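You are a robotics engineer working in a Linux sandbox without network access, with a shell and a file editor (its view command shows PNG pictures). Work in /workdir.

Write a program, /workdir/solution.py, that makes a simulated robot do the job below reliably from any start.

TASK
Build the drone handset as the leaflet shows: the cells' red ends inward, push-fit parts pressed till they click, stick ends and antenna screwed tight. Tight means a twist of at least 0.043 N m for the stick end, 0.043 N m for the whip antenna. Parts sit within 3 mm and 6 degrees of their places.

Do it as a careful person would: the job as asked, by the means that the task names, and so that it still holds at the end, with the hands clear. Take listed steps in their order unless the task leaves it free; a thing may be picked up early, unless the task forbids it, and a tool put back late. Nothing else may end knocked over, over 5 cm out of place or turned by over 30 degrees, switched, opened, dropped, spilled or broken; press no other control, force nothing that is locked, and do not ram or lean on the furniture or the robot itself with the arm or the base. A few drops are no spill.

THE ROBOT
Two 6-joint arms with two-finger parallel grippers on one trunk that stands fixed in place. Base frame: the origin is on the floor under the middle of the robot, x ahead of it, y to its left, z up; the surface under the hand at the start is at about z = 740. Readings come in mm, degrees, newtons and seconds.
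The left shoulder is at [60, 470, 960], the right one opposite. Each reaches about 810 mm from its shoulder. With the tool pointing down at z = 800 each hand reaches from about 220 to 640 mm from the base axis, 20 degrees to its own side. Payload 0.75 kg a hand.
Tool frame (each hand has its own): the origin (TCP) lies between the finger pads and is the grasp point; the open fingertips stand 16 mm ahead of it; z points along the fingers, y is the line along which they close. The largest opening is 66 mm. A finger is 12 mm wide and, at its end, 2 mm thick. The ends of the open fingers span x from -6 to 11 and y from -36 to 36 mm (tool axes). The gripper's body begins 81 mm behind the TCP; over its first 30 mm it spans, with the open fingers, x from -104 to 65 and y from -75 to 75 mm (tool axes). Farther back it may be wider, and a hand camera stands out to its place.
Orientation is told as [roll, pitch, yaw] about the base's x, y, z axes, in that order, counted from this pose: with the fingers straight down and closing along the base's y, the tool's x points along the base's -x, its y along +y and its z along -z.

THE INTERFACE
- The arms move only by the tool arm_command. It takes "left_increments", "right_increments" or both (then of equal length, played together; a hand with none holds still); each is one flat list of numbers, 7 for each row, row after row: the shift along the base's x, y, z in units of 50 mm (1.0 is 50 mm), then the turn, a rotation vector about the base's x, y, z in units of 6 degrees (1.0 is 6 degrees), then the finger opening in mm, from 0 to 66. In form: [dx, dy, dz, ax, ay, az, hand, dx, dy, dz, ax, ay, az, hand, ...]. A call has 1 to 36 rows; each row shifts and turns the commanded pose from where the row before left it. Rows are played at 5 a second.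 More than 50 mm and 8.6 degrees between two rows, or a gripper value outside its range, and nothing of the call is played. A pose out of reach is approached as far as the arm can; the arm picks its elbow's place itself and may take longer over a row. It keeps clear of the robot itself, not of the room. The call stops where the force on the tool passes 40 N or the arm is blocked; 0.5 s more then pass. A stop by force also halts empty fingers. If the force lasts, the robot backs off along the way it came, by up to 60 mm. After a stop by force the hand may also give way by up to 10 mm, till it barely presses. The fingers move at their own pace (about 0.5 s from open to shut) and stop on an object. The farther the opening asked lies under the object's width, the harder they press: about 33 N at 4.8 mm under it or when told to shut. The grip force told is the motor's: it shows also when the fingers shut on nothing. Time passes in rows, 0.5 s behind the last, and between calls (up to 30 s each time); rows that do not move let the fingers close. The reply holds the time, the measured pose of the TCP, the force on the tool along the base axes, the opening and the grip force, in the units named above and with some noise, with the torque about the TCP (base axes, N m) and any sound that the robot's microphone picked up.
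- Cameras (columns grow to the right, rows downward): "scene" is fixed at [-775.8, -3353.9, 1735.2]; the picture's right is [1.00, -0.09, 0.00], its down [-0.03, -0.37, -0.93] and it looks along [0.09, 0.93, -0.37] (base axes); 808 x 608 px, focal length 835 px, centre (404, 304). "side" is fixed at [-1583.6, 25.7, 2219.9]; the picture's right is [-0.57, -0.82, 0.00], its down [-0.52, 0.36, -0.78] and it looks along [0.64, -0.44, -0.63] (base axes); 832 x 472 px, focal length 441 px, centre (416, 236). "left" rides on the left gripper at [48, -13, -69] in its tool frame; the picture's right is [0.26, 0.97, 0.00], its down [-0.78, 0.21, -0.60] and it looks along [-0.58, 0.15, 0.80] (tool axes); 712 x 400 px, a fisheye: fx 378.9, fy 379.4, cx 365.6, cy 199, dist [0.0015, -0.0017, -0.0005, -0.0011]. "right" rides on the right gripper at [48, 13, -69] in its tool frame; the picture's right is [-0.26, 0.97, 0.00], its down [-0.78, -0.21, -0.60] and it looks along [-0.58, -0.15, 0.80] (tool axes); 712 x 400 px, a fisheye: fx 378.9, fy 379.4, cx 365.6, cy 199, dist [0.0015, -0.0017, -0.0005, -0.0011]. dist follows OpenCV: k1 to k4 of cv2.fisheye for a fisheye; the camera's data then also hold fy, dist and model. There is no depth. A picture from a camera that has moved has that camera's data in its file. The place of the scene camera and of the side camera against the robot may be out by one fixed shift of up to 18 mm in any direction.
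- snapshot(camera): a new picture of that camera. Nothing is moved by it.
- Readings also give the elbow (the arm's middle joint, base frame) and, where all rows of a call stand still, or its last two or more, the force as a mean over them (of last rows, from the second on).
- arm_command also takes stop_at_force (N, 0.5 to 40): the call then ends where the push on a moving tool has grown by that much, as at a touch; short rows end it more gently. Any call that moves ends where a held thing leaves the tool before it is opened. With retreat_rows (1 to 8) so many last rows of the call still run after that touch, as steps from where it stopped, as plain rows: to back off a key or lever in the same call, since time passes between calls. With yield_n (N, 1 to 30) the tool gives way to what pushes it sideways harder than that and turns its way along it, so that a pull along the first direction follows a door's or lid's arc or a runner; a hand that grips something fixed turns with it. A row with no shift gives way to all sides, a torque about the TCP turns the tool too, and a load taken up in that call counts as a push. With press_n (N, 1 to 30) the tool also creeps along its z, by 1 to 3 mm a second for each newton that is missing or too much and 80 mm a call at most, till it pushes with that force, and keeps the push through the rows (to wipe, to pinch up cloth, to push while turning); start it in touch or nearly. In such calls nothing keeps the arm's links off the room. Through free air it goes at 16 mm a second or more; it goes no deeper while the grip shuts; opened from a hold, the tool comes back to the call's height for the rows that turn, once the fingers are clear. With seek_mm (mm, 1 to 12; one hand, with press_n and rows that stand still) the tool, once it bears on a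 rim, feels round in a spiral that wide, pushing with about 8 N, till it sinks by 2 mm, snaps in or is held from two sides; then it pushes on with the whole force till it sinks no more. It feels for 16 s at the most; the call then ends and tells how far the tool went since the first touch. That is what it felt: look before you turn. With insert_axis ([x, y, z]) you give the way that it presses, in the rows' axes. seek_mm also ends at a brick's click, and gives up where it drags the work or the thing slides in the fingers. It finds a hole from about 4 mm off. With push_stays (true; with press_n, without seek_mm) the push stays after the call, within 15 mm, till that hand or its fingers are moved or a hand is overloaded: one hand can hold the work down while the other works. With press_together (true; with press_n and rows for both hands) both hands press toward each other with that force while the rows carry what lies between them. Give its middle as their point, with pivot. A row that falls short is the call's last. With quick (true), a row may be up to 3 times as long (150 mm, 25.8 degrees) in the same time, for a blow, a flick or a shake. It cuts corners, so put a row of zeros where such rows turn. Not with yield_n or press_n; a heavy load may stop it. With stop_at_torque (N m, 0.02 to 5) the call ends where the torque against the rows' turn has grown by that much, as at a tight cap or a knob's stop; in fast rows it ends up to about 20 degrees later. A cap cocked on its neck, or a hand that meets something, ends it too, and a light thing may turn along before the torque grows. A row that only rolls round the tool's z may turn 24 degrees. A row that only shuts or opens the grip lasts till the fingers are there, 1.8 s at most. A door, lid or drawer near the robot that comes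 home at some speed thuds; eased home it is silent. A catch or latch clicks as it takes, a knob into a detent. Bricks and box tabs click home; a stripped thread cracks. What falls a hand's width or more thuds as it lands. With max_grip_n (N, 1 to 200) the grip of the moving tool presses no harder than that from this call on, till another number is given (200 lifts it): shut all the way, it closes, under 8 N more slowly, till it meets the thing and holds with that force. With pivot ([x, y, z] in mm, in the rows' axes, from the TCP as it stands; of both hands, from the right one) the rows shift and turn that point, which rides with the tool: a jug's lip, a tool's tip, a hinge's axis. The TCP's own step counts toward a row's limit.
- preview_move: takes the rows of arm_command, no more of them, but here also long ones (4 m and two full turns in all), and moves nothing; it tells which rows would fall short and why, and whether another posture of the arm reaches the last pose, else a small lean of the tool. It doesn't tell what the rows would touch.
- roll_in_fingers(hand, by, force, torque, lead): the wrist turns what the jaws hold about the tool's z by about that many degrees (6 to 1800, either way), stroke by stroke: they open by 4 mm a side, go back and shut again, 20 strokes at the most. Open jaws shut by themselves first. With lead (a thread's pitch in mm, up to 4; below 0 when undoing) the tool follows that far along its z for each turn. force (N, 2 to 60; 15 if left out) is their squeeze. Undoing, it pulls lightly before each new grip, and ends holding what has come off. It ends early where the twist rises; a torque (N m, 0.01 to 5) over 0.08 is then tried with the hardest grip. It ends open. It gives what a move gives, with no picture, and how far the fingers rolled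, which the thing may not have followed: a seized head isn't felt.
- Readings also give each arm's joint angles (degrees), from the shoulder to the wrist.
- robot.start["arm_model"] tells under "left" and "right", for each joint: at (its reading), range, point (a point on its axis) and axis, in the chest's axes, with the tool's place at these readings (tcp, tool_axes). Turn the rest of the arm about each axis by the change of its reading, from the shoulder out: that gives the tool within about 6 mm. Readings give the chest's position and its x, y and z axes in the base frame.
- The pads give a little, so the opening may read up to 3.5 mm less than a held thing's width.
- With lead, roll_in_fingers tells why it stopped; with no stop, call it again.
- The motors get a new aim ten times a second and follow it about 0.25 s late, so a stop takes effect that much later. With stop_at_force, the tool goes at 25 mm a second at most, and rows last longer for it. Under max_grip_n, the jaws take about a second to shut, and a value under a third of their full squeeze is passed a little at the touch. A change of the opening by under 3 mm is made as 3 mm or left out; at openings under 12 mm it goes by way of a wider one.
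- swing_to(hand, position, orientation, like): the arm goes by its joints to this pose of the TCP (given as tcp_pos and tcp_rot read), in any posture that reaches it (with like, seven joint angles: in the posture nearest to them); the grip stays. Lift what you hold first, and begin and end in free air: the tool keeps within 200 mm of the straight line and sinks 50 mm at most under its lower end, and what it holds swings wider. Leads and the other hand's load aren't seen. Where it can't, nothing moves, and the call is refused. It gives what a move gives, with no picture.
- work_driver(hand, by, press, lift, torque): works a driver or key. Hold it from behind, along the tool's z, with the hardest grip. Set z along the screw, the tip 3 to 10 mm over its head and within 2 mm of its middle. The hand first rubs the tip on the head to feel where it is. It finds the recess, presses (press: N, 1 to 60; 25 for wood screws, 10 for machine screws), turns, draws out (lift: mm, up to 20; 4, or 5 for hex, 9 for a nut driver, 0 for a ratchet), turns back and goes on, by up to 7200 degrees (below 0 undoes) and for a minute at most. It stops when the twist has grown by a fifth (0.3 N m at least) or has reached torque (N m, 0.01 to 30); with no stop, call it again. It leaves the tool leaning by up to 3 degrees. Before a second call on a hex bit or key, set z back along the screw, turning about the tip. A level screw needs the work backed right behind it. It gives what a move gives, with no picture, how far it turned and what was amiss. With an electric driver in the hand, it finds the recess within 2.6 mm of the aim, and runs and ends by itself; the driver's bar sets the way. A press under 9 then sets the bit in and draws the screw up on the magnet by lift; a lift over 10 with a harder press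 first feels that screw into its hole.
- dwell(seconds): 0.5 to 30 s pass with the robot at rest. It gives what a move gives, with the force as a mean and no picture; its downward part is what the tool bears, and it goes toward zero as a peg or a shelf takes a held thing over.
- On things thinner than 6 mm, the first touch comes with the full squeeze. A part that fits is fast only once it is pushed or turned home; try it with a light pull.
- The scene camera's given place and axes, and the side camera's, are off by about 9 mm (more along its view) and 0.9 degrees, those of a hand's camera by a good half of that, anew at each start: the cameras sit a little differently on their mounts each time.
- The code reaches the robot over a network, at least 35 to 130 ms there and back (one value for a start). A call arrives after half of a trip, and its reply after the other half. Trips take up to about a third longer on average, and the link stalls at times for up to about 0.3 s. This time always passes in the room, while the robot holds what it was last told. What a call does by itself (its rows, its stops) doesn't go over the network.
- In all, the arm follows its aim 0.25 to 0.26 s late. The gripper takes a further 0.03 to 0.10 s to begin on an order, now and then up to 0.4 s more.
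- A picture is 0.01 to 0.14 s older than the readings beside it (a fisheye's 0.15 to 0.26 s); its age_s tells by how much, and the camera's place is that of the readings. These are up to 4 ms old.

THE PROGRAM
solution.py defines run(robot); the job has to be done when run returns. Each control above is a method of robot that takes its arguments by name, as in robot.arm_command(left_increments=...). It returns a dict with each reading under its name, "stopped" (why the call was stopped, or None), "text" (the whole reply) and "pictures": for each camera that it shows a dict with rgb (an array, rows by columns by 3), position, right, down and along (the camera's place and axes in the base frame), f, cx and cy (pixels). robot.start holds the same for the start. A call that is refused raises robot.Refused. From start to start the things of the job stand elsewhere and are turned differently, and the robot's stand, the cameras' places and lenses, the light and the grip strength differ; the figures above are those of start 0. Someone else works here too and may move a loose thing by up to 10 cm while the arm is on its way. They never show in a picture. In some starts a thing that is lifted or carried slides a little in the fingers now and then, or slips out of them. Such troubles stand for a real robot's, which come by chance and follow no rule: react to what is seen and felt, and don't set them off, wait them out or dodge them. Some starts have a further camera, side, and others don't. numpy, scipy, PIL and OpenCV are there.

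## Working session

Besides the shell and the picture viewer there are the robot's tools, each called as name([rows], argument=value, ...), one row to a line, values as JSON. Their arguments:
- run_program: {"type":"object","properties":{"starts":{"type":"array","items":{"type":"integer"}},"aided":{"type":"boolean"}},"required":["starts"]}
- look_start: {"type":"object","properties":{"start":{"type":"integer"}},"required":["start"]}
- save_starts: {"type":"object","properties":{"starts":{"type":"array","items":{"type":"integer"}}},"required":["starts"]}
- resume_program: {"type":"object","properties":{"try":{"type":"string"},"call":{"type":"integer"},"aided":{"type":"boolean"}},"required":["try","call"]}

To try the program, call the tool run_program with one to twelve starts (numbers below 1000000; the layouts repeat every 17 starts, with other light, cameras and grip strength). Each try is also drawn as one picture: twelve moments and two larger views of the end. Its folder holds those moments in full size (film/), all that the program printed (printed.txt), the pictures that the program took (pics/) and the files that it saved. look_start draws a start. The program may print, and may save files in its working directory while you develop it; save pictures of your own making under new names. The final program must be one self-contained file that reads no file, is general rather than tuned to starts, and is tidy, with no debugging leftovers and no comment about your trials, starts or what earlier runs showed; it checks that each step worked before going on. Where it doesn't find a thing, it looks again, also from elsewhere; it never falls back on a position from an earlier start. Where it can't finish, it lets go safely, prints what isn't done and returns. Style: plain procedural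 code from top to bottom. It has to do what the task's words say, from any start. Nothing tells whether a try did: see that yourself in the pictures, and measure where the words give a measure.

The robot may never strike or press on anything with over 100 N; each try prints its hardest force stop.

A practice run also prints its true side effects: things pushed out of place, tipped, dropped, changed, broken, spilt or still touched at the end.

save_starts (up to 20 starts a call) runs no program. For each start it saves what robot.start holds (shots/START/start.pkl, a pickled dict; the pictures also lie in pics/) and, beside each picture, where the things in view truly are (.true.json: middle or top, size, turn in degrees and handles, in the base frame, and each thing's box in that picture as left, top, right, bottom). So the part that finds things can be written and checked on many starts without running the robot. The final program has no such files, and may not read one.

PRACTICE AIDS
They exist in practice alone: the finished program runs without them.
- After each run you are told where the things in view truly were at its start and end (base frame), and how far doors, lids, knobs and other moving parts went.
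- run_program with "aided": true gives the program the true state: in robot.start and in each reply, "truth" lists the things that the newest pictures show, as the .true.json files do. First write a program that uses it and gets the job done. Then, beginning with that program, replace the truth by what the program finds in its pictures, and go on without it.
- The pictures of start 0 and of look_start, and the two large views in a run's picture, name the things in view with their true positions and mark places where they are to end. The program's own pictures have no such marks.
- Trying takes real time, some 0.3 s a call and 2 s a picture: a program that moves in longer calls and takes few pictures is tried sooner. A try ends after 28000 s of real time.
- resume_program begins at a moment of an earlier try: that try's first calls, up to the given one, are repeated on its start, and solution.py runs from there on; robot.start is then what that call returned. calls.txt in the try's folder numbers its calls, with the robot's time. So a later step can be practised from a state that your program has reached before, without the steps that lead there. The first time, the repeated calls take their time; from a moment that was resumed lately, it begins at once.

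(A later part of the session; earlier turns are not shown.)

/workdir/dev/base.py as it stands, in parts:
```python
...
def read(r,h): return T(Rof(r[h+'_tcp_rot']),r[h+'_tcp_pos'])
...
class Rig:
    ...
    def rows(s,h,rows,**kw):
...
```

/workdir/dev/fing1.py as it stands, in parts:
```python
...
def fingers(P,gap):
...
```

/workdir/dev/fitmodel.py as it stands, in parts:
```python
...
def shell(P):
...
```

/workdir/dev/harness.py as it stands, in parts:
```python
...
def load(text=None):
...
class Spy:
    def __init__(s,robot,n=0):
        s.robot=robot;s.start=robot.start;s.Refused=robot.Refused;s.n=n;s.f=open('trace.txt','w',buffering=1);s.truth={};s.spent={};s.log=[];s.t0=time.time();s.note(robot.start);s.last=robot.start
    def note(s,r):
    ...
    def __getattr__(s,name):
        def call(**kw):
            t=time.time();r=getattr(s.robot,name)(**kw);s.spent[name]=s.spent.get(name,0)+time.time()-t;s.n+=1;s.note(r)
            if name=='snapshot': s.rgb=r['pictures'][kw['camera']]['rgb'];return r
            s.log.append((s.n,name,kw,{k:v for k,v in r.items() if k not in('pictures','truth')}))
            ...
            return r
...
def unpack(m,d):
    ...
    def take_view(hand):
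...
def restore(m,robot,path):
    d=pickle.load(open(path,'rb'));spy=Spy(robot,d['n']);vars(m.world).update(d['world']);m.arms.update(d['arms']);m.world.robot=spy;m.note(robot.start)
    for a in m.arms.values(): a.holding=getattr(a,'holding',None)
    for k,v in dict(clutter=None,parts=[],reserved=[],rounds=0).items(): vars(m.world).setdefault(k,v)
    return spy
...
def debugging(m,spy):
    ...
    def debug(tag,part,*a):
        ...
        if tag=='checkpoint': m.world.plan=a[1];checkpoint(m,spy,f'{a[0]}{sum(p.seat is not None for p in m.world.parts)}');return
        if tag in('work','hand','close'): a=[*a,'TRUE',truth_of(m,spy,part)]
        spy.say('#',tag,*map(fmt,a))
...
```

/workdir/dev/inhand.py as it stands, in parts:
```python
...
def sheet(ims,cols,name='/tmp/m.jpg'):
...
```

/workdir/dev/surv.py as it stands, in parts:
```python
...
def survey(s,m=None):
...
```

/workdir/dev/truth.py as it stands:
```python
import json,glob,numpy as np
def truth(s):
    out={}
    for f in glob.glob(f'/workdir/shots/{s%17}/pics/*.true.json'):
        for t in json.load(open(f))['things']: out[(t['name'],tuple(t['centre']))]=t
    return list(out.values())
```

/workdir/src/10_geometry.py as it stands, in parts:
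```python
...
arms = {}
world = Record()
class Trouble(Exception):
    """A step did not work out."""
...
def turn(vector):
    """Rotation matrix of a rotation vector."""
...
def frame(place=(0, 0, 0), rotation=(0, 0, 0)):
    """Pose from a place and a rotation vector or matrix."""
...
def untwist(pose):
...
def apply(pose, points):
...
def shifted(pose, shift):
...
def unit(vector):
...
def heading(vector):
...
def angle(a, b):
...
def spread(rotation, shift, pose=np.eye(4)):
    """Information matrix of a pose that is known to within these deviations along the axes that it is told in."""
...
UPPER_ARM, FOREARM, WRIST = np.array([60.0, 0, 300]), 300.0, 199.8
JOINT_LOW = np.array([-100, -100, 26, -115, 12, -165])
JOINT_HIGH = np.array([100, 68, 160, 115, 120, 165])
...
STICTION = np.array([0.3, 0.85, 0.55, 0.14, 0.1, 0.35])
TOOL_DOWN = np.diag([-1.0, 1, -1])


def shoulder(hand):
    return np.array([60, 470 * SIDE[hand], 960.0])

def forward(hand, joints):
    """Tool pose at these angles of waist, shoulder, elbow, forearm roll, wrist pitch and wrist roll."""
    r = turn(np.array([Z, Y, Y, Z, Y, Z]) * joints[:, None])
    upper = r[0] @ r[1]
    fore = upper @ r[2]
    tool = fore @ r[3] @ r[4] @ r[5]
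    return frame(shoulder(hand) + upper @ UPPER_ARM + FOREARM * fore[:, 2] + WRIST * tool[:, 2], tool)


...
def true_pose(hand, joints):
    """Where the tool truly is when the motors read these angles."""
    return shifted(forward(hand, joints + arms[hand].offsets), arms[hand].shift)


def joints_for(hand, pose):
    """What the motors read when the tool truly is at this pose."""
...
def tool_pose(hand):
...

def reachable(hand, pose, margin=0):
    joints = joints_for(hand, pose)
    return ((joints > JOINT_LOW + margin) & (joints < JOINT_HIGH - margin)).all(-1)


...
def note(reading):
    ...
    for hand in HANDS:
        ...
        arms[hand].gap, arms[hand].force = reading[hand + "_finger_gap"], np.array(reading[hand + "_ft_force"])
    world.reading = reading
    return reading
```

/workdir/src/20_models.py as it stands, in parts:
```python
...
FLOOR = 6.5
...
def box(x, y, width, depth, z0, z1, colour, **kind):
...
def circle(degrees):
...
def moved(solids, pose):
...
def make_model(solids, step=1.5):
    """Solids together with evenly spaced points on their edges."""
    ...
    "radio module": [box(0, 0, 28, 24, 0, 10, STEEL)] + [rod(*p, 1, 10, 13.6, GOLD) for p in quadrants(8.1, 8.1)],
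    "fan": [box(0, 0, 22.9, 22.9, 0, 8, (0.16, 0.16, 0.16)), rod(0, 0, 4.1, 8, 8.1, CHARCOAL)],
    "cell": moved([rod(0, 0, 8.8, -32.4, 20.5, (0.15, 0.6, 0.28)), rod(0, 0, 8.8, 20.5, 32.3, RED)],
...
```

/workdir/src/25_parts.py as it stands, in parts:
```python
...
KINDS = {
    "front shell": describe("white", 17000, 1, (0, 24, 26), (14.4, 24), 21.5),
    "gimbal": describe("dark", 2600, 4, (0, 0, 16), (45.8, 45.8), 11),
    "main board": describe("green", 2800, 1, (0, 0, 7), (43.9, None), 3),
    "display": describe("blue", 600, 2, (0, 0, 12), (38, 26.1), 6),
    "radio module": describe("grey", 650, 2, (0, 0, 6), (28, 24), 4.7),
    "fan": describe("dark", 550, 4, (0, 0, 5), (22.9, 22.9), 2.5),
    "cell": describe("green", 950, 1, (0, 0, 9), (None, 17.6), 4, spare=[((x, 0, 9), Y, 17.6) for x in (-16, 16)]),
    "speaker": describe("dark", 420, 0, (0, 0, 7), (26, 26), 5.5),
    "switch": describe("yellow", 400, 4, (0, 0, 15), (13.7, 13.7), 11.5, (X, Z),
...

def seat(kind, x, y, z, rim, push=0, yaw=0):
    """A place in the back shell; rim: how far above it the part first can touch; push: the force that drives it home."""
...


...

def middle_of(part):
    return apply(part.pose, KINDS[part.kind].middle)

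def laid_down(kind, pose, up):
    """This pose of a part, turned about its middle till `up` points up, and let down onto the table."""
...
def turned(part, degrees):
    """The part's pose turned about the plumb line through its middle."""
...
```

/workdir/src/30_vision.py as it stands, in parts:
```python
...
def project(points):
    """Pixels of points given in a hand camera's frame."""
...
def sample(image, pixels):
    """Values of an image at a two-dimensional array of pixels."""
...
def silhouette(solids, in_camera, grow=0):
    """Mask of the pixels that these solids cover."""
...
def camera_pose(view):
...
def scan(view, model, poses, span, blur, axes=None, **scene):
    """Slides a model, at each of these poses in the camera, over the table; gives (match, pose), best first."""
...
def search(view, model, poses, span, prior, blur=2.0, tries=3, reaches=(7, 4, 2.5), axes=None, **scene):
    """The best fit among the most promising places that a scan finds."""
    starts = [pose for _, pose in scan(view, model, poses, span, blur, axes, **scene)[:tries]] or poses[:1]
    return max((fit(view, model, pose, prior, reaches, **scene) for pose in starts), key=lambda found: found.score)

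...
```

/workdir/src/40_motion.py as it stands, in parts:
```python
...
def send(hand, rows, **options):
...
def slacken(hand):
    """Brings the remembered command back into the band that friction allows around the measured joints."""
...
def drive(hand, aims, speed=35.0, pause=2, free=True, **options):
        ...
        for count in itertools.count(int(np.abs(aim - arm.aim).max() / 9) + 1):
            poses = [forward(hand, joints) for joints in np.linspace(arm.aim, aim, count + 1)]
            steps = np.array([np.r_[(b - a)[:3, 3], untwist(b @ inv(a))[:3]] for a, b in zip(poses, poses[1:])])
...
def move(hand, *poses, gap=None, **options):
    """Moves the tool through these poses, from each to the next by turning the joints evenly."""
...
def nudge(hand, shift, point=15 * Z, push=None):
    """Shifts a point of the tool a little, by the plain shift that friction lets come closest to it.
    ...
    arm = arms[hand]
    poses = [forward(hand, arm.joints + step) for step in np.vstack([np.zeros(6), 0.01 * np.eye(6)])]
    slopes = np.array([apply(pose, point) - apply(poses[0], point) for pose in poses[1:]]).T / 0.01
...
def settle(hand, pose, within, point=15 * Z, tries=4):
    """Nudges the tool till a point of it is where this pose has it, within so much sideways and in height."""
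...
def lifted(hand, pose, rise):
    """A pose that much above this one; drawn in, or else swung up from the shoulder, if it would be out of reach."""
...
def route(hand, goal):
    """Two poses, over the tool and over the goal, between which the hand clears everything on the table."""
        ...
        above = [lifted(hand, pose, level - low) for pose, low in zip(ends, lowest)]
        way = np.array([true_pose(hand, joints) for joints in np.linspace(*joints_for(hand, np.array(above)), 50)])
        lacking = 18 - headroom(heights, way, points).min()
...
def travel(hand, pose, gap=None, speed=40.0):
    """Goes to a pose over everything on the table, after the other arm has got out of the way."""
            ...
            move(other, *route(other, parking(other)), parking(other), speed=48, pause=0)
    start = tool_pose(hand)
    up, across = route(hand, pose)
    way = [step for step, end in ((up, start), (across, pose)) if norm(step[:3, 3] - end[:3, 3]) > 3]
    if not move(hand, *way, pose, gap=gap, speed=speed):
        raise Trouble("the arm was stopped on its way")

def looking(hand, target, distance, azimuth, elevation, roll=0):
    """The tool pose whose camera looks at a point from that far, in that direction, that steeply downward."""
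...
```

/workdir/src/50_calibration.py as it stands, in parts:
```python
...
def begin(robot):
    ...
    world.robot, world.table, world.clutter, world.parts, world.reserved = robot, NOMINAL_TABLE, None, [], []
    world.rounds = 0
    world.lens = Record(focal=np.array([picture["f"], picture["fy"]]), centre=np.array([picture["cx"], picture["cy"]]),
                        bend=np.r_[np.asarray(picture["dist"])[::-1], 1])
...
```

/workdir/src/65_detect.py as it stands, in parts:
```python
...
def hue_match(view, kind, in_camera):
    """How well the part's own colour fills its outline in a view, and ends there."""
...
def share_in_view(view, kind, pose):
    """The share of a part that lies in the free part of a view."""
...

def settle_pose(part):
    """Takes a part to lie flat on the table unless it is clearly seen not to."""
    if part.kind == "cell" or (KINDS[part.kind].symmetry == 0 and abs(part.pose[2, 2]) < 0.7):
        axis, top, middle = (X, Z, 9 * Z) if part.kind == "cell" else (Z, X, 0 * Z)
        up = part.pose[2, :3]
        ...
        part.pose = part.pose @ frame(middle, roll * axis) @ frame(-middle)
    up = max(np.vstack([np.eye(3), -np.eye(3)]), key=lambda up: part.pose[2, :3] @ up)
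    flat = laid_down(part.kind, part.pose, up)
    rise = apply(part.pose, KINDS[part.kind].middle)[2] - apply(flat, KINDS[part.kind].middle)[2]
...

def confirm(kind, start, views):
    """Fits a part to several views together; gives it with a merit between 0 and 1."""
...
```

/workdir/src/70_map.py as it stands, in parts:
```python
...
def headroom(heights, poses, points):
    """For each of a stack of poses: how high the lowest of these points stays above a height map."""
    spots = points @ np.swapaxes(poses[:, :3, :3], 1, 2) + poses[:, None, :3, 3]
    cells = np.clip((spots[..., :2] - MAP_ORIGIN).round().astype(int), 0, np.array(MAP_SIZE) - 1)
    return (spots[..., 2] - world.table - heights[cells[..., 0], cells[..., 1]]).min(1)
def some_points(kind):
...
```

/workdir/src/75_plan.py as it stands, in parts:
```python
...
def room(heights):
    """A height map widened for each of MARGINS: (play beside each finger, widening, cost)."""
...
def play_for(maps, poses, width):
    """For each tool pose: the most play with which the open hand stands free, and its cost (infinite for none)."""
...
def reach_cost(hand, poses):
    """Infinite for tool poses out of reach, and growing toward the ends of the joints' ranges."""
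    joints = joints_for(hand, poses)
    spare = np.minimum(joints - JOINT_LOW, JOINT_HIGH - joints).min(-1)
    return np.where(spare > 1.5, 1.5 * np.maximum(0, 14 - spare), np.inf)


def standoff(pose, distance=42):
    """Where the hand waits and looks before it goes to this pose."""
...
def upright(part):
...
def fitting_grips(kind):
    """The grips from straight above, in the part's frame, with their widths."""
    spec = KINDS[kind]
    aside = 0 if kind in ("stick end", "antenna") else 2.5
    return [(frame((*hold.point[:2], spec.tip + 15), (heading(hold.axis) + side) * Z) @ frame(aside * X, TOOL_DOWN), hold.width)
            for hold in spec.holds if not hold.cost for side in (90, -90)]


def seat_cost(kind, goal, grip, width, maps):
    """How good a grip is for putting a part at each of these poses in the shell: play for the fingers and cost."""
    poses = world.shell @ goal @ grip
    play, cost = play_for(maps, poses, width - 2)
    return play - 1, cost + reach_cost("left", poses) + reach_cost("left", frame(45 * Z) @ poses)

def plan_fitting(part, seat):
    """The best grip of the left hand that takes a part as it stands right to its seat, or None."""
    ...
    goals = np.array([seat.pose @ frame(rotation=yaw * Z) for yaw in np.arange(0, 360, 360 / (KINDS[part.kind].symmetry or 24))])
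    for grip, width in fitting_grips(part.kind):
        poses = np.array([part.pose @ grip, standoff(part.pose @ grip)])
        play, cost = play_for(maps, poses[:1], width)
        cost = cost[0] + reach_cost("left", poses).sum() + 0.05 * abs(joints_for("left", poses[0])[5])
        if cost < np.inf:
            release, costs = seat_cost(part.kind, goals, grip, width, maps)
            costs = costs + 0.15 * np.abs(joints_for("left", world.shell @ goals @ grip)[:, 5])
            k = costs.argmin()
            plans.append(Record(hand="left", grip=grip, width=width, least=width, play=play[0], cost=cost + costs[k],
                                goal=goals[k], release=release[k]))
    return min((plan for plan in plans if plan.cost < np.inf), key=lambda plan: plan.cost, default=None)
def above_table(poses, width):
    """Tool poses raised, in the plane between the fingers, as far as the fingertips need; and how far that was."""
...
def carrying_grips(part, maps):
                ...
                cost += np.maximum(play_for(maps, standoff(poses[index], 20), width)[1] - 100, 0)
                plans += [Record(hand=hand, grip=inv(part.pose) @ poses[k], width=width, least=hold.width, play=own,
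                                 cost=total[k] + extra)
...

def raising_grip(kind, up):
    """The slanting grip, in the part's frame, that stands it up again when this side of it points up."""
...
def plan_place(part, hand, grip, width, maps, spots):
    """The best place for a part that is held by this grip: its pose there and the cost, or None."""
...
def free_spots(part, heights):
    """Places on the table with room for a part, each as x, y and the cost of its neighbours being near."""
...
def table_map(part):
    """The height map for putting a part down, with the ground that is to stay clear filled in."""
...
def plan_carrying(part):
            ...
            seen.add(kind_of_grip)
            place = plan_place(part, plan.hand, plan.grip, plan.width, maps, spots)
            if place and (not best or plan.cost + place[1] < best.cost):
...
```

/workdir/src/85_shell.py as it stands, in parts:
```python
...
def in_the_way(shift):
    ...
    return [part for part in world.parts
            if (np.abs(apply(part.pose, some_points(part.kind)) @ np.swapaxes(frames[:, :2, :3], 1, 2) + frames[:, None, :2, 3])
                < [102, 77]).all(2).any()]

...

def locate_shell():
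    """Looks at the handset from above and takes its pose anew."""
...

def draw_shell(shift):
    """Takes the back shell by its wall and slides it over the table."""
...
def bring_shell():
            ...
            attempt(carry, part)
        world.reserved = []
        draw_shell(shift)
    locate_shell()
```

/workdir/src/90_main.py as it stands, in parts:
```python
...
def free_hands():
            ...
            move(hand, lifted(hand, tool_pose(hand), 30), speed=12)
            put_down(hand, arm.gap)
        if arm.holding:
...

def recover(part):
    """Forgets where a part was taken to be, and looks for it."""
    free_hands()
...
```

```bash
cd /workdir && python3 - <<'E'
import re
def sub(path, old, new, count=1):
    s=open(path).read()
    assert s.count(old)>=1,(path,old)
    open(path,'w').write(s.replace(old,new,count))
g='src/10_geometry.py'
sub(g,'''    """Tool pose at these angles of waist, shoulder, elbow, forearm roll, wrist pitch and wrist roll."""
    r = turn(np.array([Z, Y, Y, Z, Y, Z]) * joints[:, None])
    upper = r[0] @ r[1]
    fore = upper @ r[2]
    tool = fore @ r[3] @ r[4] @ r[5]
    return frame(shoulder(hand) + upper @ UPPER_ARM + FOREARM * fore[:, 2] + WRIST * tool[:, 2], tool)
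''','''    """Tool pose at one set or a stack of angles of waist, shoulder, elbow, forearm roll, wrist pitch and wrist roll."""
    vectors = joints[..., None] * np.array([Z, Y, Y, Z, Y, Z])
    r = np.moveaxis(turn(vectors.reshape(-1, 3)).reshape(joints.shape + (3, 3)), -3, 0)
    upper = r[0] @ r[1]
    fore = upper @ r[2]
    pose = np.tile(np.eye(4), joints.shape[:-1] + (1, 1))
    pose[..., :3, :3] = fore @ r[3] @ r[4] @ r[5]
    pose[..., :3, 3] = shoulder(hand) + upper @ UPPER_ARM + FOREARM * fore[..., 2] + WRIST * pose[..., :3, 2]
    return pose
''')
sub(g,'''    return shifted(forward(hand, joints + arms[hand].offsets), arms[hand].shift)''','''    return frame(arms[hand].shift) @ forward(hand, joints + arms[hand].offsets)''')
sub(g,'''def reachable(hand, pose, margin=0):
    joints = joints_for(hand, pose)
    return ((joints > JOINT_LOW + margin) & (joints < JOINT_HIGH - margin)).all(-1)
''','''def placed(poses, points):
    """These points at one pose or at each of a stack of poses."""
    return points @ np.swapaxes(poses[..., :3, :3], -1, -2) + poses[..., None, :3, 3]


def leeway(hand, pose):
    """At a tool pose: how far the joints stay from their limits, and the gripper from the robot's platform."""
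    joints = joints_for(hand, pose)
    hull = np.concatenate([placed(pose, HULL), placed(forward(hand, joints), HULL)], -2)
    return (np.minimum(joints - JOINT_LOW, JOINT_HIGH - joints).min(-1),
            np.maximum(hull[..., 0] - PLATFORM_FRONT, hull[..., 2] - PLATFORM_TOP).min(-1))


def reachable(hand, pose, margin=0):
    degrees, millimetres = leeway(hand, pose)
    return degrees > margin and millimetres > 6 * margin
''')
sub(g,'''TOOL_DOWN = np.diag([-1.0, 1, -1])
''','''TOOL_DOWN = np.diag([-1.0, 1, -1])
PLATFORM_FRONT, PLATFORM_TOP = 178, 835
HULL = np.array([(x, side * y, z) for side in (-1, 1) for xs, y, zs in (
    ((-104, 65), 25, (-80, -125)), ((-35, 35), 75, (-63, -100)), ((-35, 35), 35, (-200,))) for x in xs for z in zs], float)
''')
sub(g,'''    world.reading = reading
    return reading''','''    world.clicks += "snap" in reading["text"] or "click" in reading["text"]
    return reading''')
sub('src/50_calibration.py','''    world.rounds = 0
''','''    world.rounds, world.clicks, world.failures, world.goal = 0, 0, [], None
''')
sub('src/70_map.py','''    spots = points @ np.swapaxes(poses[:, :3, :3], 1, 2) + poses[:, None, :3, 3]
''','''    spots = placed(poses, points)
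''')
sub('src/85_shell.py','''            if (np.abs(apply(part.pose, some_points(part.kind)) @ np.swapaxes(frames[:, :2, :3], 1, 2) + frames[:, None, :2, 3])
                < [102, 77]).all(2).any()]''','''            if (np.abs(placed(frames @ part.pose, some_points(part.kind))[..., :2]) < [102, 77]).all(2).any()]''')
p='src/75_plan.py'
sub(p,'''    """Infinite for tool poses out of reach, and growing toward the ends of the joints' ranges."""
    joints = joints_for(hand, poses)
    spare = np.minimum(joints - JOINT_LOW, JOINT_HIGH - joints).min(-1)
    return np.where(spare > 1.5, 1.5 * np.maximum(0, 14 - spare), np.inf)
''','''    """Infinite for tool poses out of reach; growing toward the limits, and high where a step has failed before."""
    degrees, millimetres = leeway(hand, poses)
    cost = 1.5 * np.maximum(0, 14 - degrees) + 4 * np.maximum(0, 28 - millimetres)
    for change in (inv(pose) @ poses for failed, pose in world.failures if failed == hand):
        cost += 50 * ((norm(change[:, :3, 3], axis=1) < 25) & (np.trace(change, axis1=1, axis2=2) > 3.85))
    return np.where((degrees > 1.5) & (millimetres > 0), cost, np.inf)
''')
sub(p,'''    play, cost = play_for(maps, poses, width - 2)
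    return play - 1, cost''','''    play, cost = play_for(maps, poses, width - 3)
    return play - 1.5, cost''')
sub(p,'''            plans.append(Record(hand="left", grip=grip, width=width, least=width, play=play[0], cost=cost + costs[k],
                                goal=goals[k], release=release[k]))''','''            plans.append(Record(hand="left", grip=grip, hold=hold, width=hold.width, play=play[0], cost=cost + costs[k],
                                goal=goals[k], release=release[k]))''')
sub(p,'''    for grip, width in fitting_grips(part.kind):
        poses = np.array([part.pose @ grip, standoff(part.pose @ grip)])
        play, cost = play_for(maps, poses[:1], width)''','''    for grip, hold in fitting_grips(part.kind):
        poses = np.array([part.pose @ grip, standoff(part.pose @ grip)])
        play, cost = play_for(maps, poses[:1], hold.width)''')
sub(p,'seat_cost(part.kind, goals, grip, width, maps)','seat_cost(goals, grip, hold.width, maps)')
sub(p,'def seat_cost(kind, goal, grip, width, maps):','def seat_cost(goals, grip, width, maps):')
sub(p,'poses = world.shell @ goal @ grip','poses = world.shell @ goals @ grip')
sub(p,'''in the part's frame, with their widths."""''','''in the part's frame, with their holds."""''')
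sub(p,'''    return [(frame((*hold.point[:2], spec.tip + 15), (heading(hold.axis) + side) * Z) @ frame(aside * X, TOOL_DOWN), hold.width)
''','''    tool = frame(aside * X, TOOL_DOWN)
    return [(frame((*hold.point[:2], spec.tip + 15), (heading(hold.axis) + side) * Z) @ tool, hold)
''')
sub(p,'''                plans += [Record(hand=hand, grip=inv(part.pose) @ poses[k], width=width, least=hold.width, play=own,''','''                plans += [Record(hand=hand, grip=inv(part.pose) @ poses[k], hold=hold, width=width, play=own,''')
sub(p,'''def raising_grip(kind, up):''','''def squared(grip, hold):
    """What a grip becomes when the closing fingers turn the part square between them."""
    axis = hold.axis * np.sign(hold.axis @ grip[:3, 1])
    rotation = unit(np.cross(grip[:3, 1], axis)) * angle(grip[:3, 1], axis)
    grip = frame(hold.point, rotation) @ frame(-hold.point) @ grip
    return shifted(grip, axis * (axis @ (hold.point - grip[:3, 3])))


def raising_grip(kind, up):''')
sub(p,'place = plan_place(part, plan.hand, plan.grip, plan.width, maps, spots)','place = plan_place(part, plan.hand, squared(plan.grip, plan.hold), plan.hold.width, maps, spots)')
sub('src/30_vision.py','''    starts = [pose for _, pose in scan(view, model, poses, span, blur, axes, **scene)[:tries]] or poses[:1]
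''','''    starts = [pose for _, pose in scan(view, model, poses, span, blur, axes, **scene)[:tries]] + poses[:1]
''')
sub('src/40_motion.py','''    start = tool_pose(hand)
    up, across = route(hand, pose)
    way = [step for step, end in ((up, start), (across, pose)) if norm(step[:3, 3] - end[:3, 3]) > 3]
    if not move(hand, *way, pose, gap=gap, speed=speed):
        raise''','''    start, world.goal = tool_pose(hand), (hand, pose)
    up, across = route(hand, pose)
    way = [step for step, end in ((up, start), (across, pose)) if norm(step[:3, 3] - end[:3, 3]) > 3]
    if not move(hand, *way, pose, gap=gap, speed=speed) or norm((tool_pose(hand) - pose)[:3, 3]) > 20:
        raise''')
sub('src/40_motion.py','''        way = np.array([true_pose(hand, joints) for joints in np.linspace(*joints_for(hand, np.array(above)), 50)])''','''        way = true_pose(hand, np.linspace(*joints_for(hand, np.array(above)), 50))''')
sub('src/40_motion.py','''            poses = [forward(hand, joints) for joints in np.linspace(arm.aim, aim, count + 1)]''','''            poses = forward(hand, np.linspace(arm.aim, aim, count + 1))''')
sub('src/40_motion.py','''    poses = [forward(hand, arm.joints + step) for step in np.vstack([np.zeros(6), 0.01 * np.eye(6)])]''','''    poses = forward(hand, arm.joints + np.vstack([np.zeros(6), 0.01 * np.eye(6)]))''')
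sub('src/20_models.py','box(0, 0, 22.9, 22.9, 0, 8,','box(0, 0, 22.6, 22.6, 0, 8,')
q='src/25_parts.py'
sub(q,'(22.9, 22.9), 2.5','(22.6, 22.6), 2.5')
sub(q,'(26, 26), 5.5)','(26, 26), 7)')
s=open(q).read();a=s.index('def seat(');b=s.index('def middle_of')
s=s[:a]+'''def seat(kind, x, y, z, rim, joint="lies", yaw=0):
    """A place in the back shell; rim: how far above it the part first can touch; joint: it lies, clicks or screws."""
    return Record(kind=kind, pose=frame((x, y, z), yaw * Z), rim=rim, joint=joint)


SEATS = ([seat("main board", 0, 6, FLOOR, 7.6),
          seat("display", 0, -10, FLOOR + 8.1, 3.3, "clicks"),
          seat("radio module", 0, 24.8, FLOOR + 8.1, 3.3, "clicks"),
          seat("fan", 0, 24.8, FLOOR + 18.1, 3.6, "clicks"),
          seat("cell", 53, -48, 11, 14, yaw=180), seat("cell", -53, -48, 11, 14),
          seat("speaker", 0, -50, FLOOR, 4, "clicks")]
         + [seat("switch", x, 52, FLOOR, 8.7, "clicks") for x in (74, 49, -49, -74)]
         + [seat("gimbal", x, 3, FLOOR, 6.9) for x in (55, -55)]
         + [seat("front shell", 0, 0, 18.1, 18, "clicks")]
         + [seat("knob", x, 54, 36, 9.1, "clicks") for x in (24, -24)]
         + [seat("stick end", x, 3, FLOOR + 37, 9.5, "screws") for x in (55, -55)]
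         + [seat("antenna", 0, 57, 38.8, 6.8, "screws")])


'''+s[b:]
open(q,'w').write(s)
E
grep -h "# pressed\|# work knob" runs/027*/trace.txt | grep -A2 knob | tail -22 | cut -c1-170; python3 - <<'E'
import json,glob
seen={}
for f in glob.glob('/workdir/shots/[0-5]/pics/*.true.json'):
    d=json.load(open(f))
    for t in (d if isinstance(d,list) else d.get('things',[])):
        seen.setdefault(t['name'],set()).add(str(t.get('size')))
for k,v in seen.items(): print(k,list(v)[:3])
E
```

```text
[1500] # pressed 6 False [ 0.  -0.3  4.3  1.2 -0.3 -2.1]
[1501] # pressed 12 False [ 0.  -0.3  4.3  1.  -0.2 -3.2]
--
[1504] # work knob 0.37 0.31 [-3.5 -0.2 -0.1  0.2  1.1  2.1] [ 0.9  1.1 -0.   0.6 -0.6  0.4] TRUE 534 334 776 41 5
[1504] # pressed [-1.  -3.8  4.7  4.5 -2.3 -6.1]
[158] # pressed 6 False [ 0.7 -0.   0.1 -0.2 -0.2  0.1]
--
[1163] # work knob 0.5 0.46 [-0.1 -0.2 -0.2  0.1 -1.   0.5] [ 1.7  1.  -0.   0.2 -0.5  0. ] TRUE 475 140 792 156 4
[1166] # work knob 0.54 0.49 [ 0.  -0.  -0.  -0.2  0.1  0.3] [ 0.1  0.2  0.   0.  -0.1 -0.1] TRUE 472 140 787 156 5
[1171] # pressed 6 False [ 1.6  0.8  0.2  0.3 -0.3 -3.1]
[1172] # pressed 12 False [ 1.6  0.8  0.2  0.6 -0.3 -3.9]
--
[1175] # work knob 0.28 0.47 [-0.3 -0.1 -0.1  1.   1.3 -1.8] [-0.   0.  -0.   0.1 -0.2  0.3] TRUE 474 139 776 156 4
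[1175] # pressed [ 0.8  0.1  0.2  1.8 -3.1 -8.6]
[1208] # work knob 0.43 0.4 [ 0.7 -0.2  0.9 -1.5 -1.6  1.4] [ 0.7  0.7 -0.   0.  -0.  -0.2] TRUE 477 186 789 120 4
[1210] # work knob 0.54 0.43 [ 0.3  0.1  0.1 -0.5  0.1  0.4] [ 0.5  0.6  0.  -0.1  0.1 -0.1] TRUE 474 190 787 120 5
[1217] # pressed 6 False [ 0.9  1.8 -0.7 -0.4  0.7 -3.5]
[1218] # pressed 12 False [ 0.9  1.8 -0.7 -0.3  0.7 -3.6]
--
[1221] # work knob 0.35 0.45 [-0.4  0.2  0.5  0.2 -0.4 -1.6] [ 0.5  0.9 -0.   0.1 -0.   0.3] TRUE 473 191 776 126 2
[1221] # pressed [ 0.5  1.8 -1.2  2.2 -2.2 -7.7]
[1256] # pressed 6 False [ 0.5 -0.1 -0.3 -0.2  1.2 -9.5]
main board ['[44.0, 76.0, 12.0]']
round speaker ['[26.0, 26.0, 11.0]']
round cell ['[65.0, 18.0, 18.0]']
stick gimbal ['[46.0, 46.0, 47.0]']
radio module ['[28.0, 24.0, 14.0]']
cooling fan ['[23.0, 23.0, 8.0]']
display ['[38.0, 26.0, 21.0]']
stick end ['[13.0, 13.0, 20.0]']
trim knob ['[17.0, 17.0, 15.0]']
toggle switch ['[14.0, 14.0, 48.0]']
```

```bash
cd /workdir && cat > src/80_handle.py <<'E'


# ---------------------------------------------------------------- taking and putting down

def look_closely(hand, part):
    """Takes the pose of a part anew from a picture made just before it is gripped."""
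    view = take_view(hand)
    camera, spec = camera_pose(view), KINDS[part.kind]
    standing_round = not spec.symmetry and abs(part.pose[2, 2]) > 0.7
    guesses = [turned(part, yaw) for yaw in ((0,) if standing_round else (0, -9, 9))]
    if part.kind == "main board":
        guesses.append(turned(part, 180))
    if part.flat or upright(part):
        prior = spread((0.7, 0.7, 0.1 if standing_round else 10), (8, 8, 1), part.pose)
    else:
        prior = spread(8, (6, 6, 3), part.pose)
    fits = [search(view, MODELS[part.kind], [inv(camera) @ guess], 9, prior, 2.5, 2, (8, 4, 2.5)) for guess in guesses]
    found = max(fits, key=lambda found: found.score)
    merit = found.score * hue_match(view, part.kind, found.in_camera)
    debug("close", part, view, found, merit, untwist(inv(part.pose) @ camera @ found.in_camera))
    if merit < 0.3 and found.score < 0.5:
        raise Trouble("the %s is not where it was" % part.kind)
    part.pose = camera @ found.in_camera
    if part.kind == "stick end":
        find_bore(part, [view])
    if part.flat:
        part.pose = laid_down(part.kind, part.pose, upper_side(part.pose))


def fit_held(view, part, firm, **scene):
    """Takes the pose of a held part anew; `firm` is the prior for one that has not slid in the fingers."""
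    mount, model = arms[view.hand].mount, MODELS[part.kind]
    held = inv(mount) @ part.in_hand
    found = fit(view, model, held, firm, (7, 4, 2.5), **scene)
    starts = [inv(mount) @ shifted(part.in_hand, shift) for shift in (0 * Z, 3 * Z, 6 * Z, 3 * X, -3 * X)]
    slid = [fit(view, model, start, spread((1, 5, 2), (2, 0.5, 2), part.in_hand), (7, 4, 2.5), **scene) for start in starts]
    found = max([found] + slid, key=lambda each: each.score + 0.1 * (each is found))
    if found.score > 0.3:
        part.in_hand = mount @ found.in_camera
    return found


def pick(part, planner):
    """Grips a part in the way that the planner chooses, after a close look, and lifts it; gives the plan."""
    for _ in range(3):
        plan, before = planner(part), part.pose
        if not plan:
            raise Trouble("there is no way to grip the %s" % part.kind)
        hand = plan.hand
        travel(hand, standoff(part.pose @ plan.grip), OPEN)
        look_closely(hand, part)
        change = untwist(inv(before) @ part.pose)
        if norm(change[:3]) < 12 and norm(apply(before, KINDS[part.kind].middle) - middle_of(part)) < 7:
            break
    else:
        raise Trouble("the %s was not seen twice in the same place" % part.kind)
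    arm = arms[hand]
    goal = above_table((part.pose @ plan.grip)[None], plan.width)[0][0]
    near = standoff(goal, 13)
    move(hand, near, gap=plan.width + 2 * plan.play, speed=15)
    settle(hand, near, (min(1.5, 0.3 * plan.play), 3))
    move(hand, goal, speed=7, pause=1)
    settle(hand, goal, (2.5, 1.2), tries=2)
    if norm((tool_pose(hand) - goal)[:3, 3]) > 5:
        raise Trouble("the fingers did not get round the %s" % part.kind)
    move(hand, gap=0, pause=3)
    debug("gripped", None, untwist(inv(goal) @ tool_pose(hand)), arm.gap, plan.width)
    if not plan.hold.width - 4 < arm.gap < plan.width + 4:
        move(hand, gap=plan.width + 2 * plan.play, pause=3)
        raise Trouble("the fingers did not close on the %s" % part.kind)
    part.in_hand = inv(squared(inv(part.pose) @ tool_pose(hand), plan.hold))
    arm.holding = part
    if not move(hand, lifted(hand, tool_pose(hand), 30), speed=12):
        raise Trouble("the %s could not be lifted" % part.kind)
    view, before = take_view(hand), part.in_hand
    found = fit_held(view, part, spread((0.7, 0.7, 2), (1.5, 0.5, 0.6), part.in_hand))
    debug("hand", part, view, found, untwist(part.in_hand @ inv(before)))
    return plan


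def press(hand, force, rows):
    """Pushes down with this force for so many rows."""
    send(hand, [[0] * 6 + [arms[hand].opening]] * rows, press_n=force, insert_axis=[0.0, 0.0, -1.0])
    slacken(hand)


def let_go(hand, play):
    """Opens the fingers a little and draws them off the part."""
    arm = arms[hand]
    part, arm.holding = arm.holding, None
    part.pose = tool_pose(hand) @ part.in_hand
    if arm.opening < arm.gap - 2:
        move(hand, gap=arm.gap + 2 * play + 2.2, pause=2)
    away = standoff(tool_pose(hand), 32)
    move(hand, away if reachable(hand, away) else lifted(hand, tool_pose(hand), 32), speed=12, pause=0)


def put_down(hand):
    """Sets the held part on the table where least is left to do with it."""
    arm = arms[hand]
    part = arm.holding
    part.pose = tool_pose(hand) @ part.in_hand
    heights = table_map(part)
    place = plan_place(part, hand, inv(part.in_hand), arm.gap, room(heights), free_spots(part, heights))
    if not place:
        raise Trouble("there is no room for the %s" % part.kind)
    goal = place[0] @ inv(part.in_hand)
    travel(hand, shifted(goal, 14 * Z))
    move(hand, shifted(goal, 2 * Z), speed=8, pause=0)
    for _ in range(4):
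        height = tool_pose(hand)[2, 3]
        press(hand, 3, 4)
        if height - tool_pose(hand)[2, 3] < 2:
            break
    debug("placed", None, untwist(inv(place[0]) @ tool_pose(hand) @ part.in_hand))
    let_go(hand, 5.5)
    part.pose = laid_down(part.kind, part.pose, upper_side(place[0]))
    part.flat = True
    part.places.append(middle_of(part))


def carry(part):
    """Brings a part a step nearer to being ready for fitting."""
    put_down(pick(part, plan_carrying).hand)
E
cat > src/82_fit.py <<'E'


# ---------------------------------------------------------------- fitting

def handset_solids():
    fitted = [part for part in world.parts if part.seat is not None]
    return SOLIDS["back shell"] + [solid for part in fitted for solid in moved(SOLIDS[part.kind], part.seat)]


def sight_handset(view, spans=(5, 18)):
    """Takes the pose of the handset from a view of the left hand, searching wider and wider; gives the fit or None."""
    arm, camera, model = arms["left"], camera_pose(view), make_model(handset_solids(), 2)
    hidden = ~view.free
    if arm.holding:
        hidden = hidden | silhouette(SOLIDS[arm.holding.kind], inv(arm.mount) @ arm.holding.in_hand, 3)
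    for span in spans:
        turns = sorted(np.arange(-(span // 5), span // 5 + 1) * 3, key=abs)[:25]
        found = search(view, model, [inv(camera) @ world.shell @ frame(rotation=yaw * Z) for yaw in turns], span,
                       spread((0.7, 0.7, 2), (4, 4, 1.5)), 3 + span / 40, 1 + span // 8, (10, 6, 4, 2.5), hidden=hidden)
        debug("handset", None, span, found.score, found.length, untwist(inv(world.shell) @ camera @ found.in_camera))
        if found.score > 0.36 and found.length > 100:
            world.shell = camera @ found.in_camera
            return found
    return None


def locate_handset():
    """Looks at the handset from above, if need be from farther off and from other sides, and takes its pose anew."""
    target = world.shell[:3, 3] + 10 * Z
    for nearest, swing, spans in ((230, 0, (18,)), (330, 0, (60,)), (330, 35, (120,)), (330, -35, (120,))):
        poses = [looking("left", target, distance, heading(target - shoulder("left")) + swing, 62 - less)
                 for less in (0, 12) for distance in range(nearest, 420, 20)]
        for pose in [pose for pose in poses if reachable("left", pose, 3)][:1]:
            travel("left", pose, None if arms["left"].holding else OPEN)
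            if sight_handset(take_view("left"), spans):
                world.shell = frame((*world.shell[:2, 3], world.table), heading(world.shell[:, 0]) * Z)
                return
    raise Trouble("the handset was not found")


def look_at_work():
    """Takes the poses of the handset and of the part in the left hand from one picture; tells whether it could."""
    arm, view = arms["left"], take_view("left")
    part, before = arm.holding, arm.holding.in_hand
    if part.kind != "front shell" and not sight_handset(view):
        return False
    others = moved(handset_solids(), inv(tool_pose("left") @ part.in_hand) @ world.shell)
    found = fit_held(view, part, spread((0.3, 0.3, 1), (0.8, 0.3, 0.3), part.in_hand), others=others)
    debug("work", part, view, found, untwist(part.in_hand @ inv(before)))
    return True


def misfit(goal):
    """The pose of the held part, as rotation vector and shift, against its goal in the back shell."""
    return untwist(inv(world.shell @ goal) @ tool_pose("left") @ arms["left"].holding.in_hand)


def line_up(seat, goal):
    """Brings the held part over its seat, turned as it has to be; gives the force that a free descent reads."""
    part = arms["left"].holding
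    tallest = max(solid.starts[:, 2].max() for solid in handset_solids())
    hover = goal @ frame(seat.hover * Z)
    high = goal @ frame(max(seat.hover + 10, tallest + 6 - goal[2, 3]) * Z)
    for _ in range(3):
        travel("left", world.shell @ high @ inv(part.in_hand))
        if look_at_work():
            break
        locate_handset()
    else:
        raise Trouble("the handset was not recognised")
    if not reachable("left", world.shell @ goal @ inv(part.in_hand)):
        raise Trouble("the place of the %s is out of reach" % part.kind)
    if norm(misfit(high)[3:5]) > 4:
        move("left", world.shell @ high @ inv(part.in_hand), speed=8, pause=0)
    move("left", world.shell @ hover @ inv(part.in_hand), speed=8)
    free_force = arms["left"].force[2]
    size = norm(MODELS[part.kind].points[:, :2], axis=1).max() if KINDS[part.kind].symmetry else 1
    look_at_work()
    for _ in range(3):
        error = misfit(hover)
        debug("hover", None, error)
        if abs(error[2]) < max(0.25, np.degrees(0.25 / size)) and norm(error[:2]) < 1.5:
            break
        move("left", world.shell @ hover @ inv(part.in_hand), speed=8)
    return free_force


def enter(seat, goal, free_force):
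    """Lowers the held part onto its seat, and slides it about there under a light push till it sinks in."""
    arm, clicks = arms["left"], world.clicks
    part = arm.holding
    ring = [radius * np.r_[point, 0] for radius, count in ((0.8, 6), (1.6, 9))
            for point in circle(np.arange(count) * 720 / count + 20 * radius)]
    offsets = [np.zeros(3)] * 4 + [offset for offset in ring for _ in range(2)]
    touches = 0
    for step in range(25 + len(offsets)):
        error = misfit(goal)
        gap, aside, load = error[5] - seat.rim, norm(error[3:5]), arm.force[2] - free_force
        debug("enter", None, error, round(gap, 1), round(load, 1), touches)
        if gap < -min(2.0, 0.5 * seat.rim) or world.clicks > clicks:
            return True
        if touches >= len(offsets):
            break
        if touches % 8 == 4:
            look_at_work()
            error = misfit(goal)
        toward = (world.shell @ goal)[:3, :3] @ ((offsets[touches] - error[3:]) * [1, 1, 0])
        if load > (-1 if touches else 2):
            touches += 1
            moved_on = nudge("left", toward, part.in_hand[:3, 3], np.clip((3 - load) / 3, -2, 1))
        else:
            down = 2 if gap > 3.5 else 1.2 if aside < 0.5 or gap < 0.5 or step > 14 else 0.4
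            moved_on = nudge("left", toward - down * Z, part.in_hand[:3, 3], None)
        if not moved_on:
            break
    return False


def press_home(seat, goal, clicks):
    """Presses the held part into its seat, harder and harder where it has to click."""
    for force in (6, 13, 19, 23) if seat.joint == "clicks" else (6,):
        for _ in range(3):
            height = tool_pose("left")[2, 3]
            press("left", force, 6)
            debug("pressed", None, force, world.clicks - clicks, misfit(goal))
            if world.clicks > clicks or height - tool_pose("left")[2, 3] < 3:
                break
        if world.clicks > clicks:
            break
    press("left", 1, 4)


def screw_tight(seat, goal):
    pass


def fit_part(part, seat):
    """Takes a part, puts it into its seat and drives it home."""
    if part.kind == "front shell":
        plan = plan_fitting(part, seat)
        travel("left", world.shell @ plan.goal @ frame(seat.hover * Z + 5 * Z) @ plan.grip, OPEN)
        if not sight_handset(take_view("left")):
            locate_handset()
    plan = pick(part, lambda part: plan_fitting(part, seat))
    debug("checkpoint", None, "held", plan)
    insert(seat, plan)


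def insert(seat, plan):
    part, clicks = arms["left"].holding, world.clicks
    if not any(enter(seat, plan.goal, line_up(seat, plan.goal)) for _ in range(2)):
        raise Trouble("the %s did not go into its place" % part.kind)
    press_home(seat, plan.goal, clicks)
    debug("home", None, world.clicks - clicks, misfit(plan.goal))
    if seat.joint == "screws":
        screw_tight(seat, plan.goal)
    let_go("left", plan.release)
    part.seat = plan.goal
    move("left", gap=OPEN)
    view = take_view("left")
    sight_handset(view)
    found = fit(view, MODELS[part.kind], inv(camera_pose(view)) @ world.shell @ part.seat, spread(2, (0.5, 0.5, 3)), (7, 4, 2.5))
    debug("done", part, view, found, untwist(inv(world.shell @ part.seat) @ camera_pose(view) @ found.in_camera))
E
python3 - <<'E'
def sub(path, old, new, count=1):
    s=open(path).read()
    assert s.count(old)>=1,(path,old)
    open(path,'w').write(s.replace(old,new,count))
q='/workdir/src/25_parts.py'
sub(q,'''def seat(kind, x, y, z, rim, joint="lies", yaw=0):
    """A place in the back shell; rim: how far above it the part first can touch; joint: it lies, clicks or screws."""
    return Record(kind=kind, pose=frame((x, y, z), yaw * Z), rim=rim, joint=joint)''','''def seat(kind, x, y, z, rim, joint="lies", yaw=0, hover=None):
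    """A place in the back shell.

    rim: how far above it the part has to find its way in; joint: whether it lies, clicks or screws there; hover: how
    far above it the part is lined up.
    """
    return Record(kind=kind, pose=frame((x, y, z), yaw * Z), rim=rim, joint=joint, hover=hover or rim + 5)''')
sub(q,'seat("front shell", 0, 0, 18.1, 18, "clicks")','seat("front shell", 0, 0, 16, 7.3, "clicks", hover=24)')
sub(q,'''def laid_down(''','''def upper_side(pose):
    """The axis of a part, in its own frame, that points up most nearly."""
    return max(np.vstack([np.eye(3), -np.eye(3)]), key=lambda axis: pose[2, :3] @ axis)


def laid_down(''')
d='/workdir/src/65_detect.py'
sub(d,'''    up = max(np.vstack([np.eye(3), -np.eye(3)]), key=lambda up: part.pose[2, :3] @ up)
''','''    up = upper_side(part.pose)
''')
sub(d,'''def confirm(''','''def find_bore(part, views):
    """Turns a stick end's pose end for end if the views show its dark bore to be at the other end."""
    ring, vote = np.c_[circle(np.arange(0, 360, 30)), np.zeros(12)], 0
    for view in views:
        in_camera = inv(camera_pose(view)) @ part.pose
        for height, outward in ((0, -1), (19.9, 1)):
            toward = inv(in_camera)[:3, 3] - height * Z
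            pixels = project(apply(in_camera, ring * np.array([1, 4.6])[:, None, None] + height * Z))
            if outward * unit(toward)[2] > 0.3 and share_in_view(view, part.kind, part.pose) > 0.95:
                inner, outer = sample(view.image, pixels)[..., 0].mean(1)
                vote += (inner / outer - 0.8) * unit(toward)[2] / norm(toward) ** 2
                debug("bore", None, round(inner / outer, 2), round(unit(toward)[2], 2), round(norm(toward)))
    if vote < 0:
        part.pose = part.pose @ frame(19.9 * Z, 180 * X)


def confirm(''')
sub(d,'''                settle_pose(part)
''','''                settle_pose(part)
                if part.kind == "stick end":
                    find_bore(part, views)
''')
sub('/workdir/src/75_plan.py','''    up = max(np.vstack([np.eye(3), -np.eye(3)]), key=lambda up: part.pose[2, :3] @ up)
''','''    up = upper_side(part.pose)
''')
s=open('/workdir/src/85_shell.py').read();a=s.index('def locate_shell');b=s.index('def draw_shell')
s=s[:a]+s[b:]
s=s.replace('''        world.reserved = []
        draw_shell(shift)
    locate_shell()''','''        world.reserved = []
        locate_handset()
        draw_shell(shift)
    locate_handset()''')
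open('/workdir/src/85_shell.py','w').write(s)
p='/workdir/src/90_main.py'
sub(p,'put_down(hand, arm.gap)','put_down(hand)')
sub(p,'''        recover(part)
        return False''','''        world.failures.append(world.goal)
        recover(part)
        return False''')
h='/workdir/dev/harness.py'
sub(h,"rounds=0).items()","rounds=0,clicks=0,failures=[],goal=None).items()")
sub(h,"spy=Spy(robot,d['n']);vars(m.world).update(d['world']);m.arms.update(d['arms']);m.world.robot=spy;m.note(robot.start)","spy=Spy(robot,d['n']);vars(m.world).update(d['world']);m.arms.update(d['arms']);m.world.robot=spy;vars(m.world).setdefault('clicks',0);m.note(robot.start)")
sub(h,"if tag in('work','hand','close')","if tag in('work','hand','close','done')")
sub(h,"            t=time.time();r=getattr","            if time.time()-s.t0>s.cap: raise RuntimeError('time cap')\n            t=time.time();r=getattr")
sub(h,"s.log=[];","s.log=[];s.cap=3000;")
E
cat dev/surv.py | cut -c1-200; cat > /tmp/t.py <<'E'
import sys;sys.path.insert(0,'/workdir/dev')
from surv import *
ims=[]
for s in (1,2,5,7,8,16):
    m,S=survey(s);V=[unpack(m,d) for d in S[:27]];P=pickle.load(open(f'/tmp/parts{s}.pkl','rb'))
    for p in P:
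        if p.kind!='stick end': continue
        out=[];m.debug=lambda t,_,*a: out.append(tuple(float(x) for x in a))
        b=p.pose;m.find_bore(p,V);print(s,p.pose[:3,3].round(),'flip',not np.allclose(b,p.pose),out)
E
python3 /tmp/t.py
```

```text
import sys;sys.path.insert(0,'/workdir/dev')
from harness import *
from truth import truth
def survey(s,m=None):
    m=m or load();d=sorted(glob.glob(f'/workdir/runs/*_start{s}/survey.pkl'))[-1][:-11]
    cp=pickle.load(open(d+'/cp_cal.pkl','rb'));vars(m.world).update(cp['world']);m.arms.update(cp['arms'])
    for a in m.arms.values(): a.shift=getattr(a,'shift',np.zeros(3))
    return m,pickle.load(open(d+'/survey.pkl','rb'))
1 [ 476. -321.  746.] flip False [(0.9800000190734863, 0.5, 331.0)]
1 [ 733. -239.  746.] flip True [(0.7200000286102295, -0.55, 390.0), (0.8999999761581421, -0.8, 483.0)]
2 [405. 136. 746.] flip False [(0.8399999737739563, 0.64, 331.0), (1.0, 0.55, 375.0), (0.949999988079071, 0.52, 298.0)]
2 [ 580. -220.  746.] flip False [(0.9300000071525574, 0.5, 336.0), (0.8100000023841858, -0.52, 438.0)]
5 [ 265. -221.  746.] flip True [(0.8199999928474426, -0.65, 391.0)]
5 [568.  19. 746.] flip False [(0.8100000023841858, -0.52, 315.0), (0.7599999904632568, -0.69, 350.0), (0.7300000190734863, -0.51, 281.0)]
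7 [631. -60. 746.] flip False [(0.800000011920929, 0.7, 340.0), (1.0099999904632568, 0.7, 381.0), (0.949999988079071, 0.56, 305.0), (0.9900000095367432, 0.63, 282.0), (0.9800000190734863, 0.52, 368.0), (0.9900000095367432, 0.35, 330.0)]
7 [658. 140. 746.] flip True [(0.8399999737739563, -0.31, 363.0), (0.8299999833106995, -0.33, 315.0)]
8 [ 488. -199.  746.] flip False [(1.0299999713897705, 0.38, 340.0), (0.800000011920929, 0.5, 289.0), (0.9599999785423279, -0.52, 393.0)]
8 [ 632. -398.  746.] flip True [(1.0099999904632568, -0.74, 414.0), (0.9399999976158142, -0.31, 351.0), (0.9300000071525574, -0.53, 319.0), (1.0099999904632568, -0.71, 368.0)]
16 [294. 306. 747.] flip False []
16 [402. -21. 747.] flip True [(0.9599999785423279, 0.58, 372.0), (0.9200000166893005, 0.33, 313.0), (0.7400000095367432, 0.71, 348.0), (0.9700000286102295, -0.59, 345.0), (1.0499999523162842, -0.61, 323.0)]
```

```bash
cd /workdir && cat > /tmp/t.py <<'E'
import sys;sys.path.insert(0,'/workdir/dev')
from inhand import *
from surv import survey
def face(v,pose,height,s=9):
    g=np.mgrid[-9:9:.25,-9:9:.25];P=np.dstack([g[0],g[1],0*g[0]+height]);im=sample(v.image,project(apply(inv(camera_pose(v))@pose,P)))
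    return cv2.resize((255*np.clip(im[...,::-1]*1.3,0,1)**.7).astype(np.uint8),None,fx=1.5,fy=1.5)
ims=[]
for s in (1,2,5,7,8,16):
    _,S=survey(s,m);V=[unpack(m,d) for d in S[:27]];P=pickle.load(open(f'/tmp/parts{s}.pkl','rb'))
    for p in P:
        if p.kind!='stick end': continue
        row=[]
        for v in V:
            ic=inv(camera_pose(v))@p.pose
            if share_in_view(v,p.kind,p.pose)<.95: continue
            f=fit(v,MODELS[p.kind],ic,spread(2,2),(4,2.5))
            for h,o in ((0,-1),(19.9,1)):
                t=inv(ic)[:3,3]-h*Z
                if o*unit(t)[2]>.3:
                    im=face(v,camera_pose(v)@f.in_camera,h);cv2.putText(im,f'{o} {abs(unit(t)[2]):.1f} {norm(t):.0f}',(2,12),0,.4,(255,255,0));row.append(im)
        ims+=(row+[np.zeros((108,108,3),np.uint8)]*6)[:6]
sheet(ims,12)
E
python3 /tmp/t.py; grep -h "close stick end" runs/027*/trace.txt | cut -c1-150
```

```text
[1508] # close stick end 0.65 0.56 [-0.7  0.  -0.  -0.3 -0.7  0.4] TRUE 403 128 737 148 90
[1520] # close stick end 0.59 0.42 [ 0.2 -0.   0.   0.4 -0.3 -0.1] TRUE 399 137 740 -106 180
[1544] # close stick end 0.57 0.47 [-0.1 -0.1  0.  -0.6  0.  -0.1] TRUE 447 183 740 -92 180
[1566] # close stick end 0.58 0.45 [-0.1 -0.1  0.  -0.6 -0.1 -0.1] TRUE 447 183 740 -83 180
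[1589] # close stick end 0.57 0.46 [-0.  -0.1  0.  -0.6 -0.1 -0.1] TRUE 446 184 740 -70 180
[1612] # close stick end 0.55 0.45 [-0.  -0.1  0.  -0.2 -0.  -0.3] TRUE 448 183 740 -59 180
[1637] # close stick end 0.55 0.44 [ 0.1  0.   0.  -0.6 -0.3 -0.2] TRUE 446 185 740 -48 180
[1662] # close stick end 0.57 0.29 [ 0.1 -0.3  0.  -0.1 -0.8 -0.2] TRUE 543 442 740 -7 180
[1670] # close stick end 0.57 0.29 [ 0.1 -0.3  0.  -0.3 -0.4 -0.2] TRUE 543 442 740 -7 180
[1678] # close stick end 0.59 0.36 [ 0.2 -0.2  0.  -0.4 -0.5 -0.2] TRUE 543 442 740 -7 180
[1701] # close stick end 0.62 0.4 [ 0.1 -0.3  0.  -0.7 -0.7 -0.1] TRUE 542 441 740 -12 180
[1723] # close stick end 0.6 0.29 [ 0.  -0.3  0.  -0.2 -0.6 -0.1] TRUE 540 442 740 -16 180
[1226] # close stick end 0.55 0.55 [-1.2  0.1  0.  -0.8 -0.2  0.6] TRUE 622 -61 739 104 90
[1241] # close stick end 0.48 0.48 [ 0.2 -0.1  0.   0.2  0.  -0.4] TRUE 399 27 740 -82 180
[1263] # close stick end 0.66 0.62 [ 1.  -0.2 -0.  -0.5  0.5  1.7] TRUE 655 151 739 -162 90
[1278] # close stick end 0.73 0.5 [-0.5  0.1 -0.   0.3  1.5 -6.8] TRUE 526 307 739 -12 90
[1291] # close stick end 0.64 0.64 [-0.2 -0.2  0.  -0.  -0.7 -0.1] TRUE 525 376 740 78 0
```

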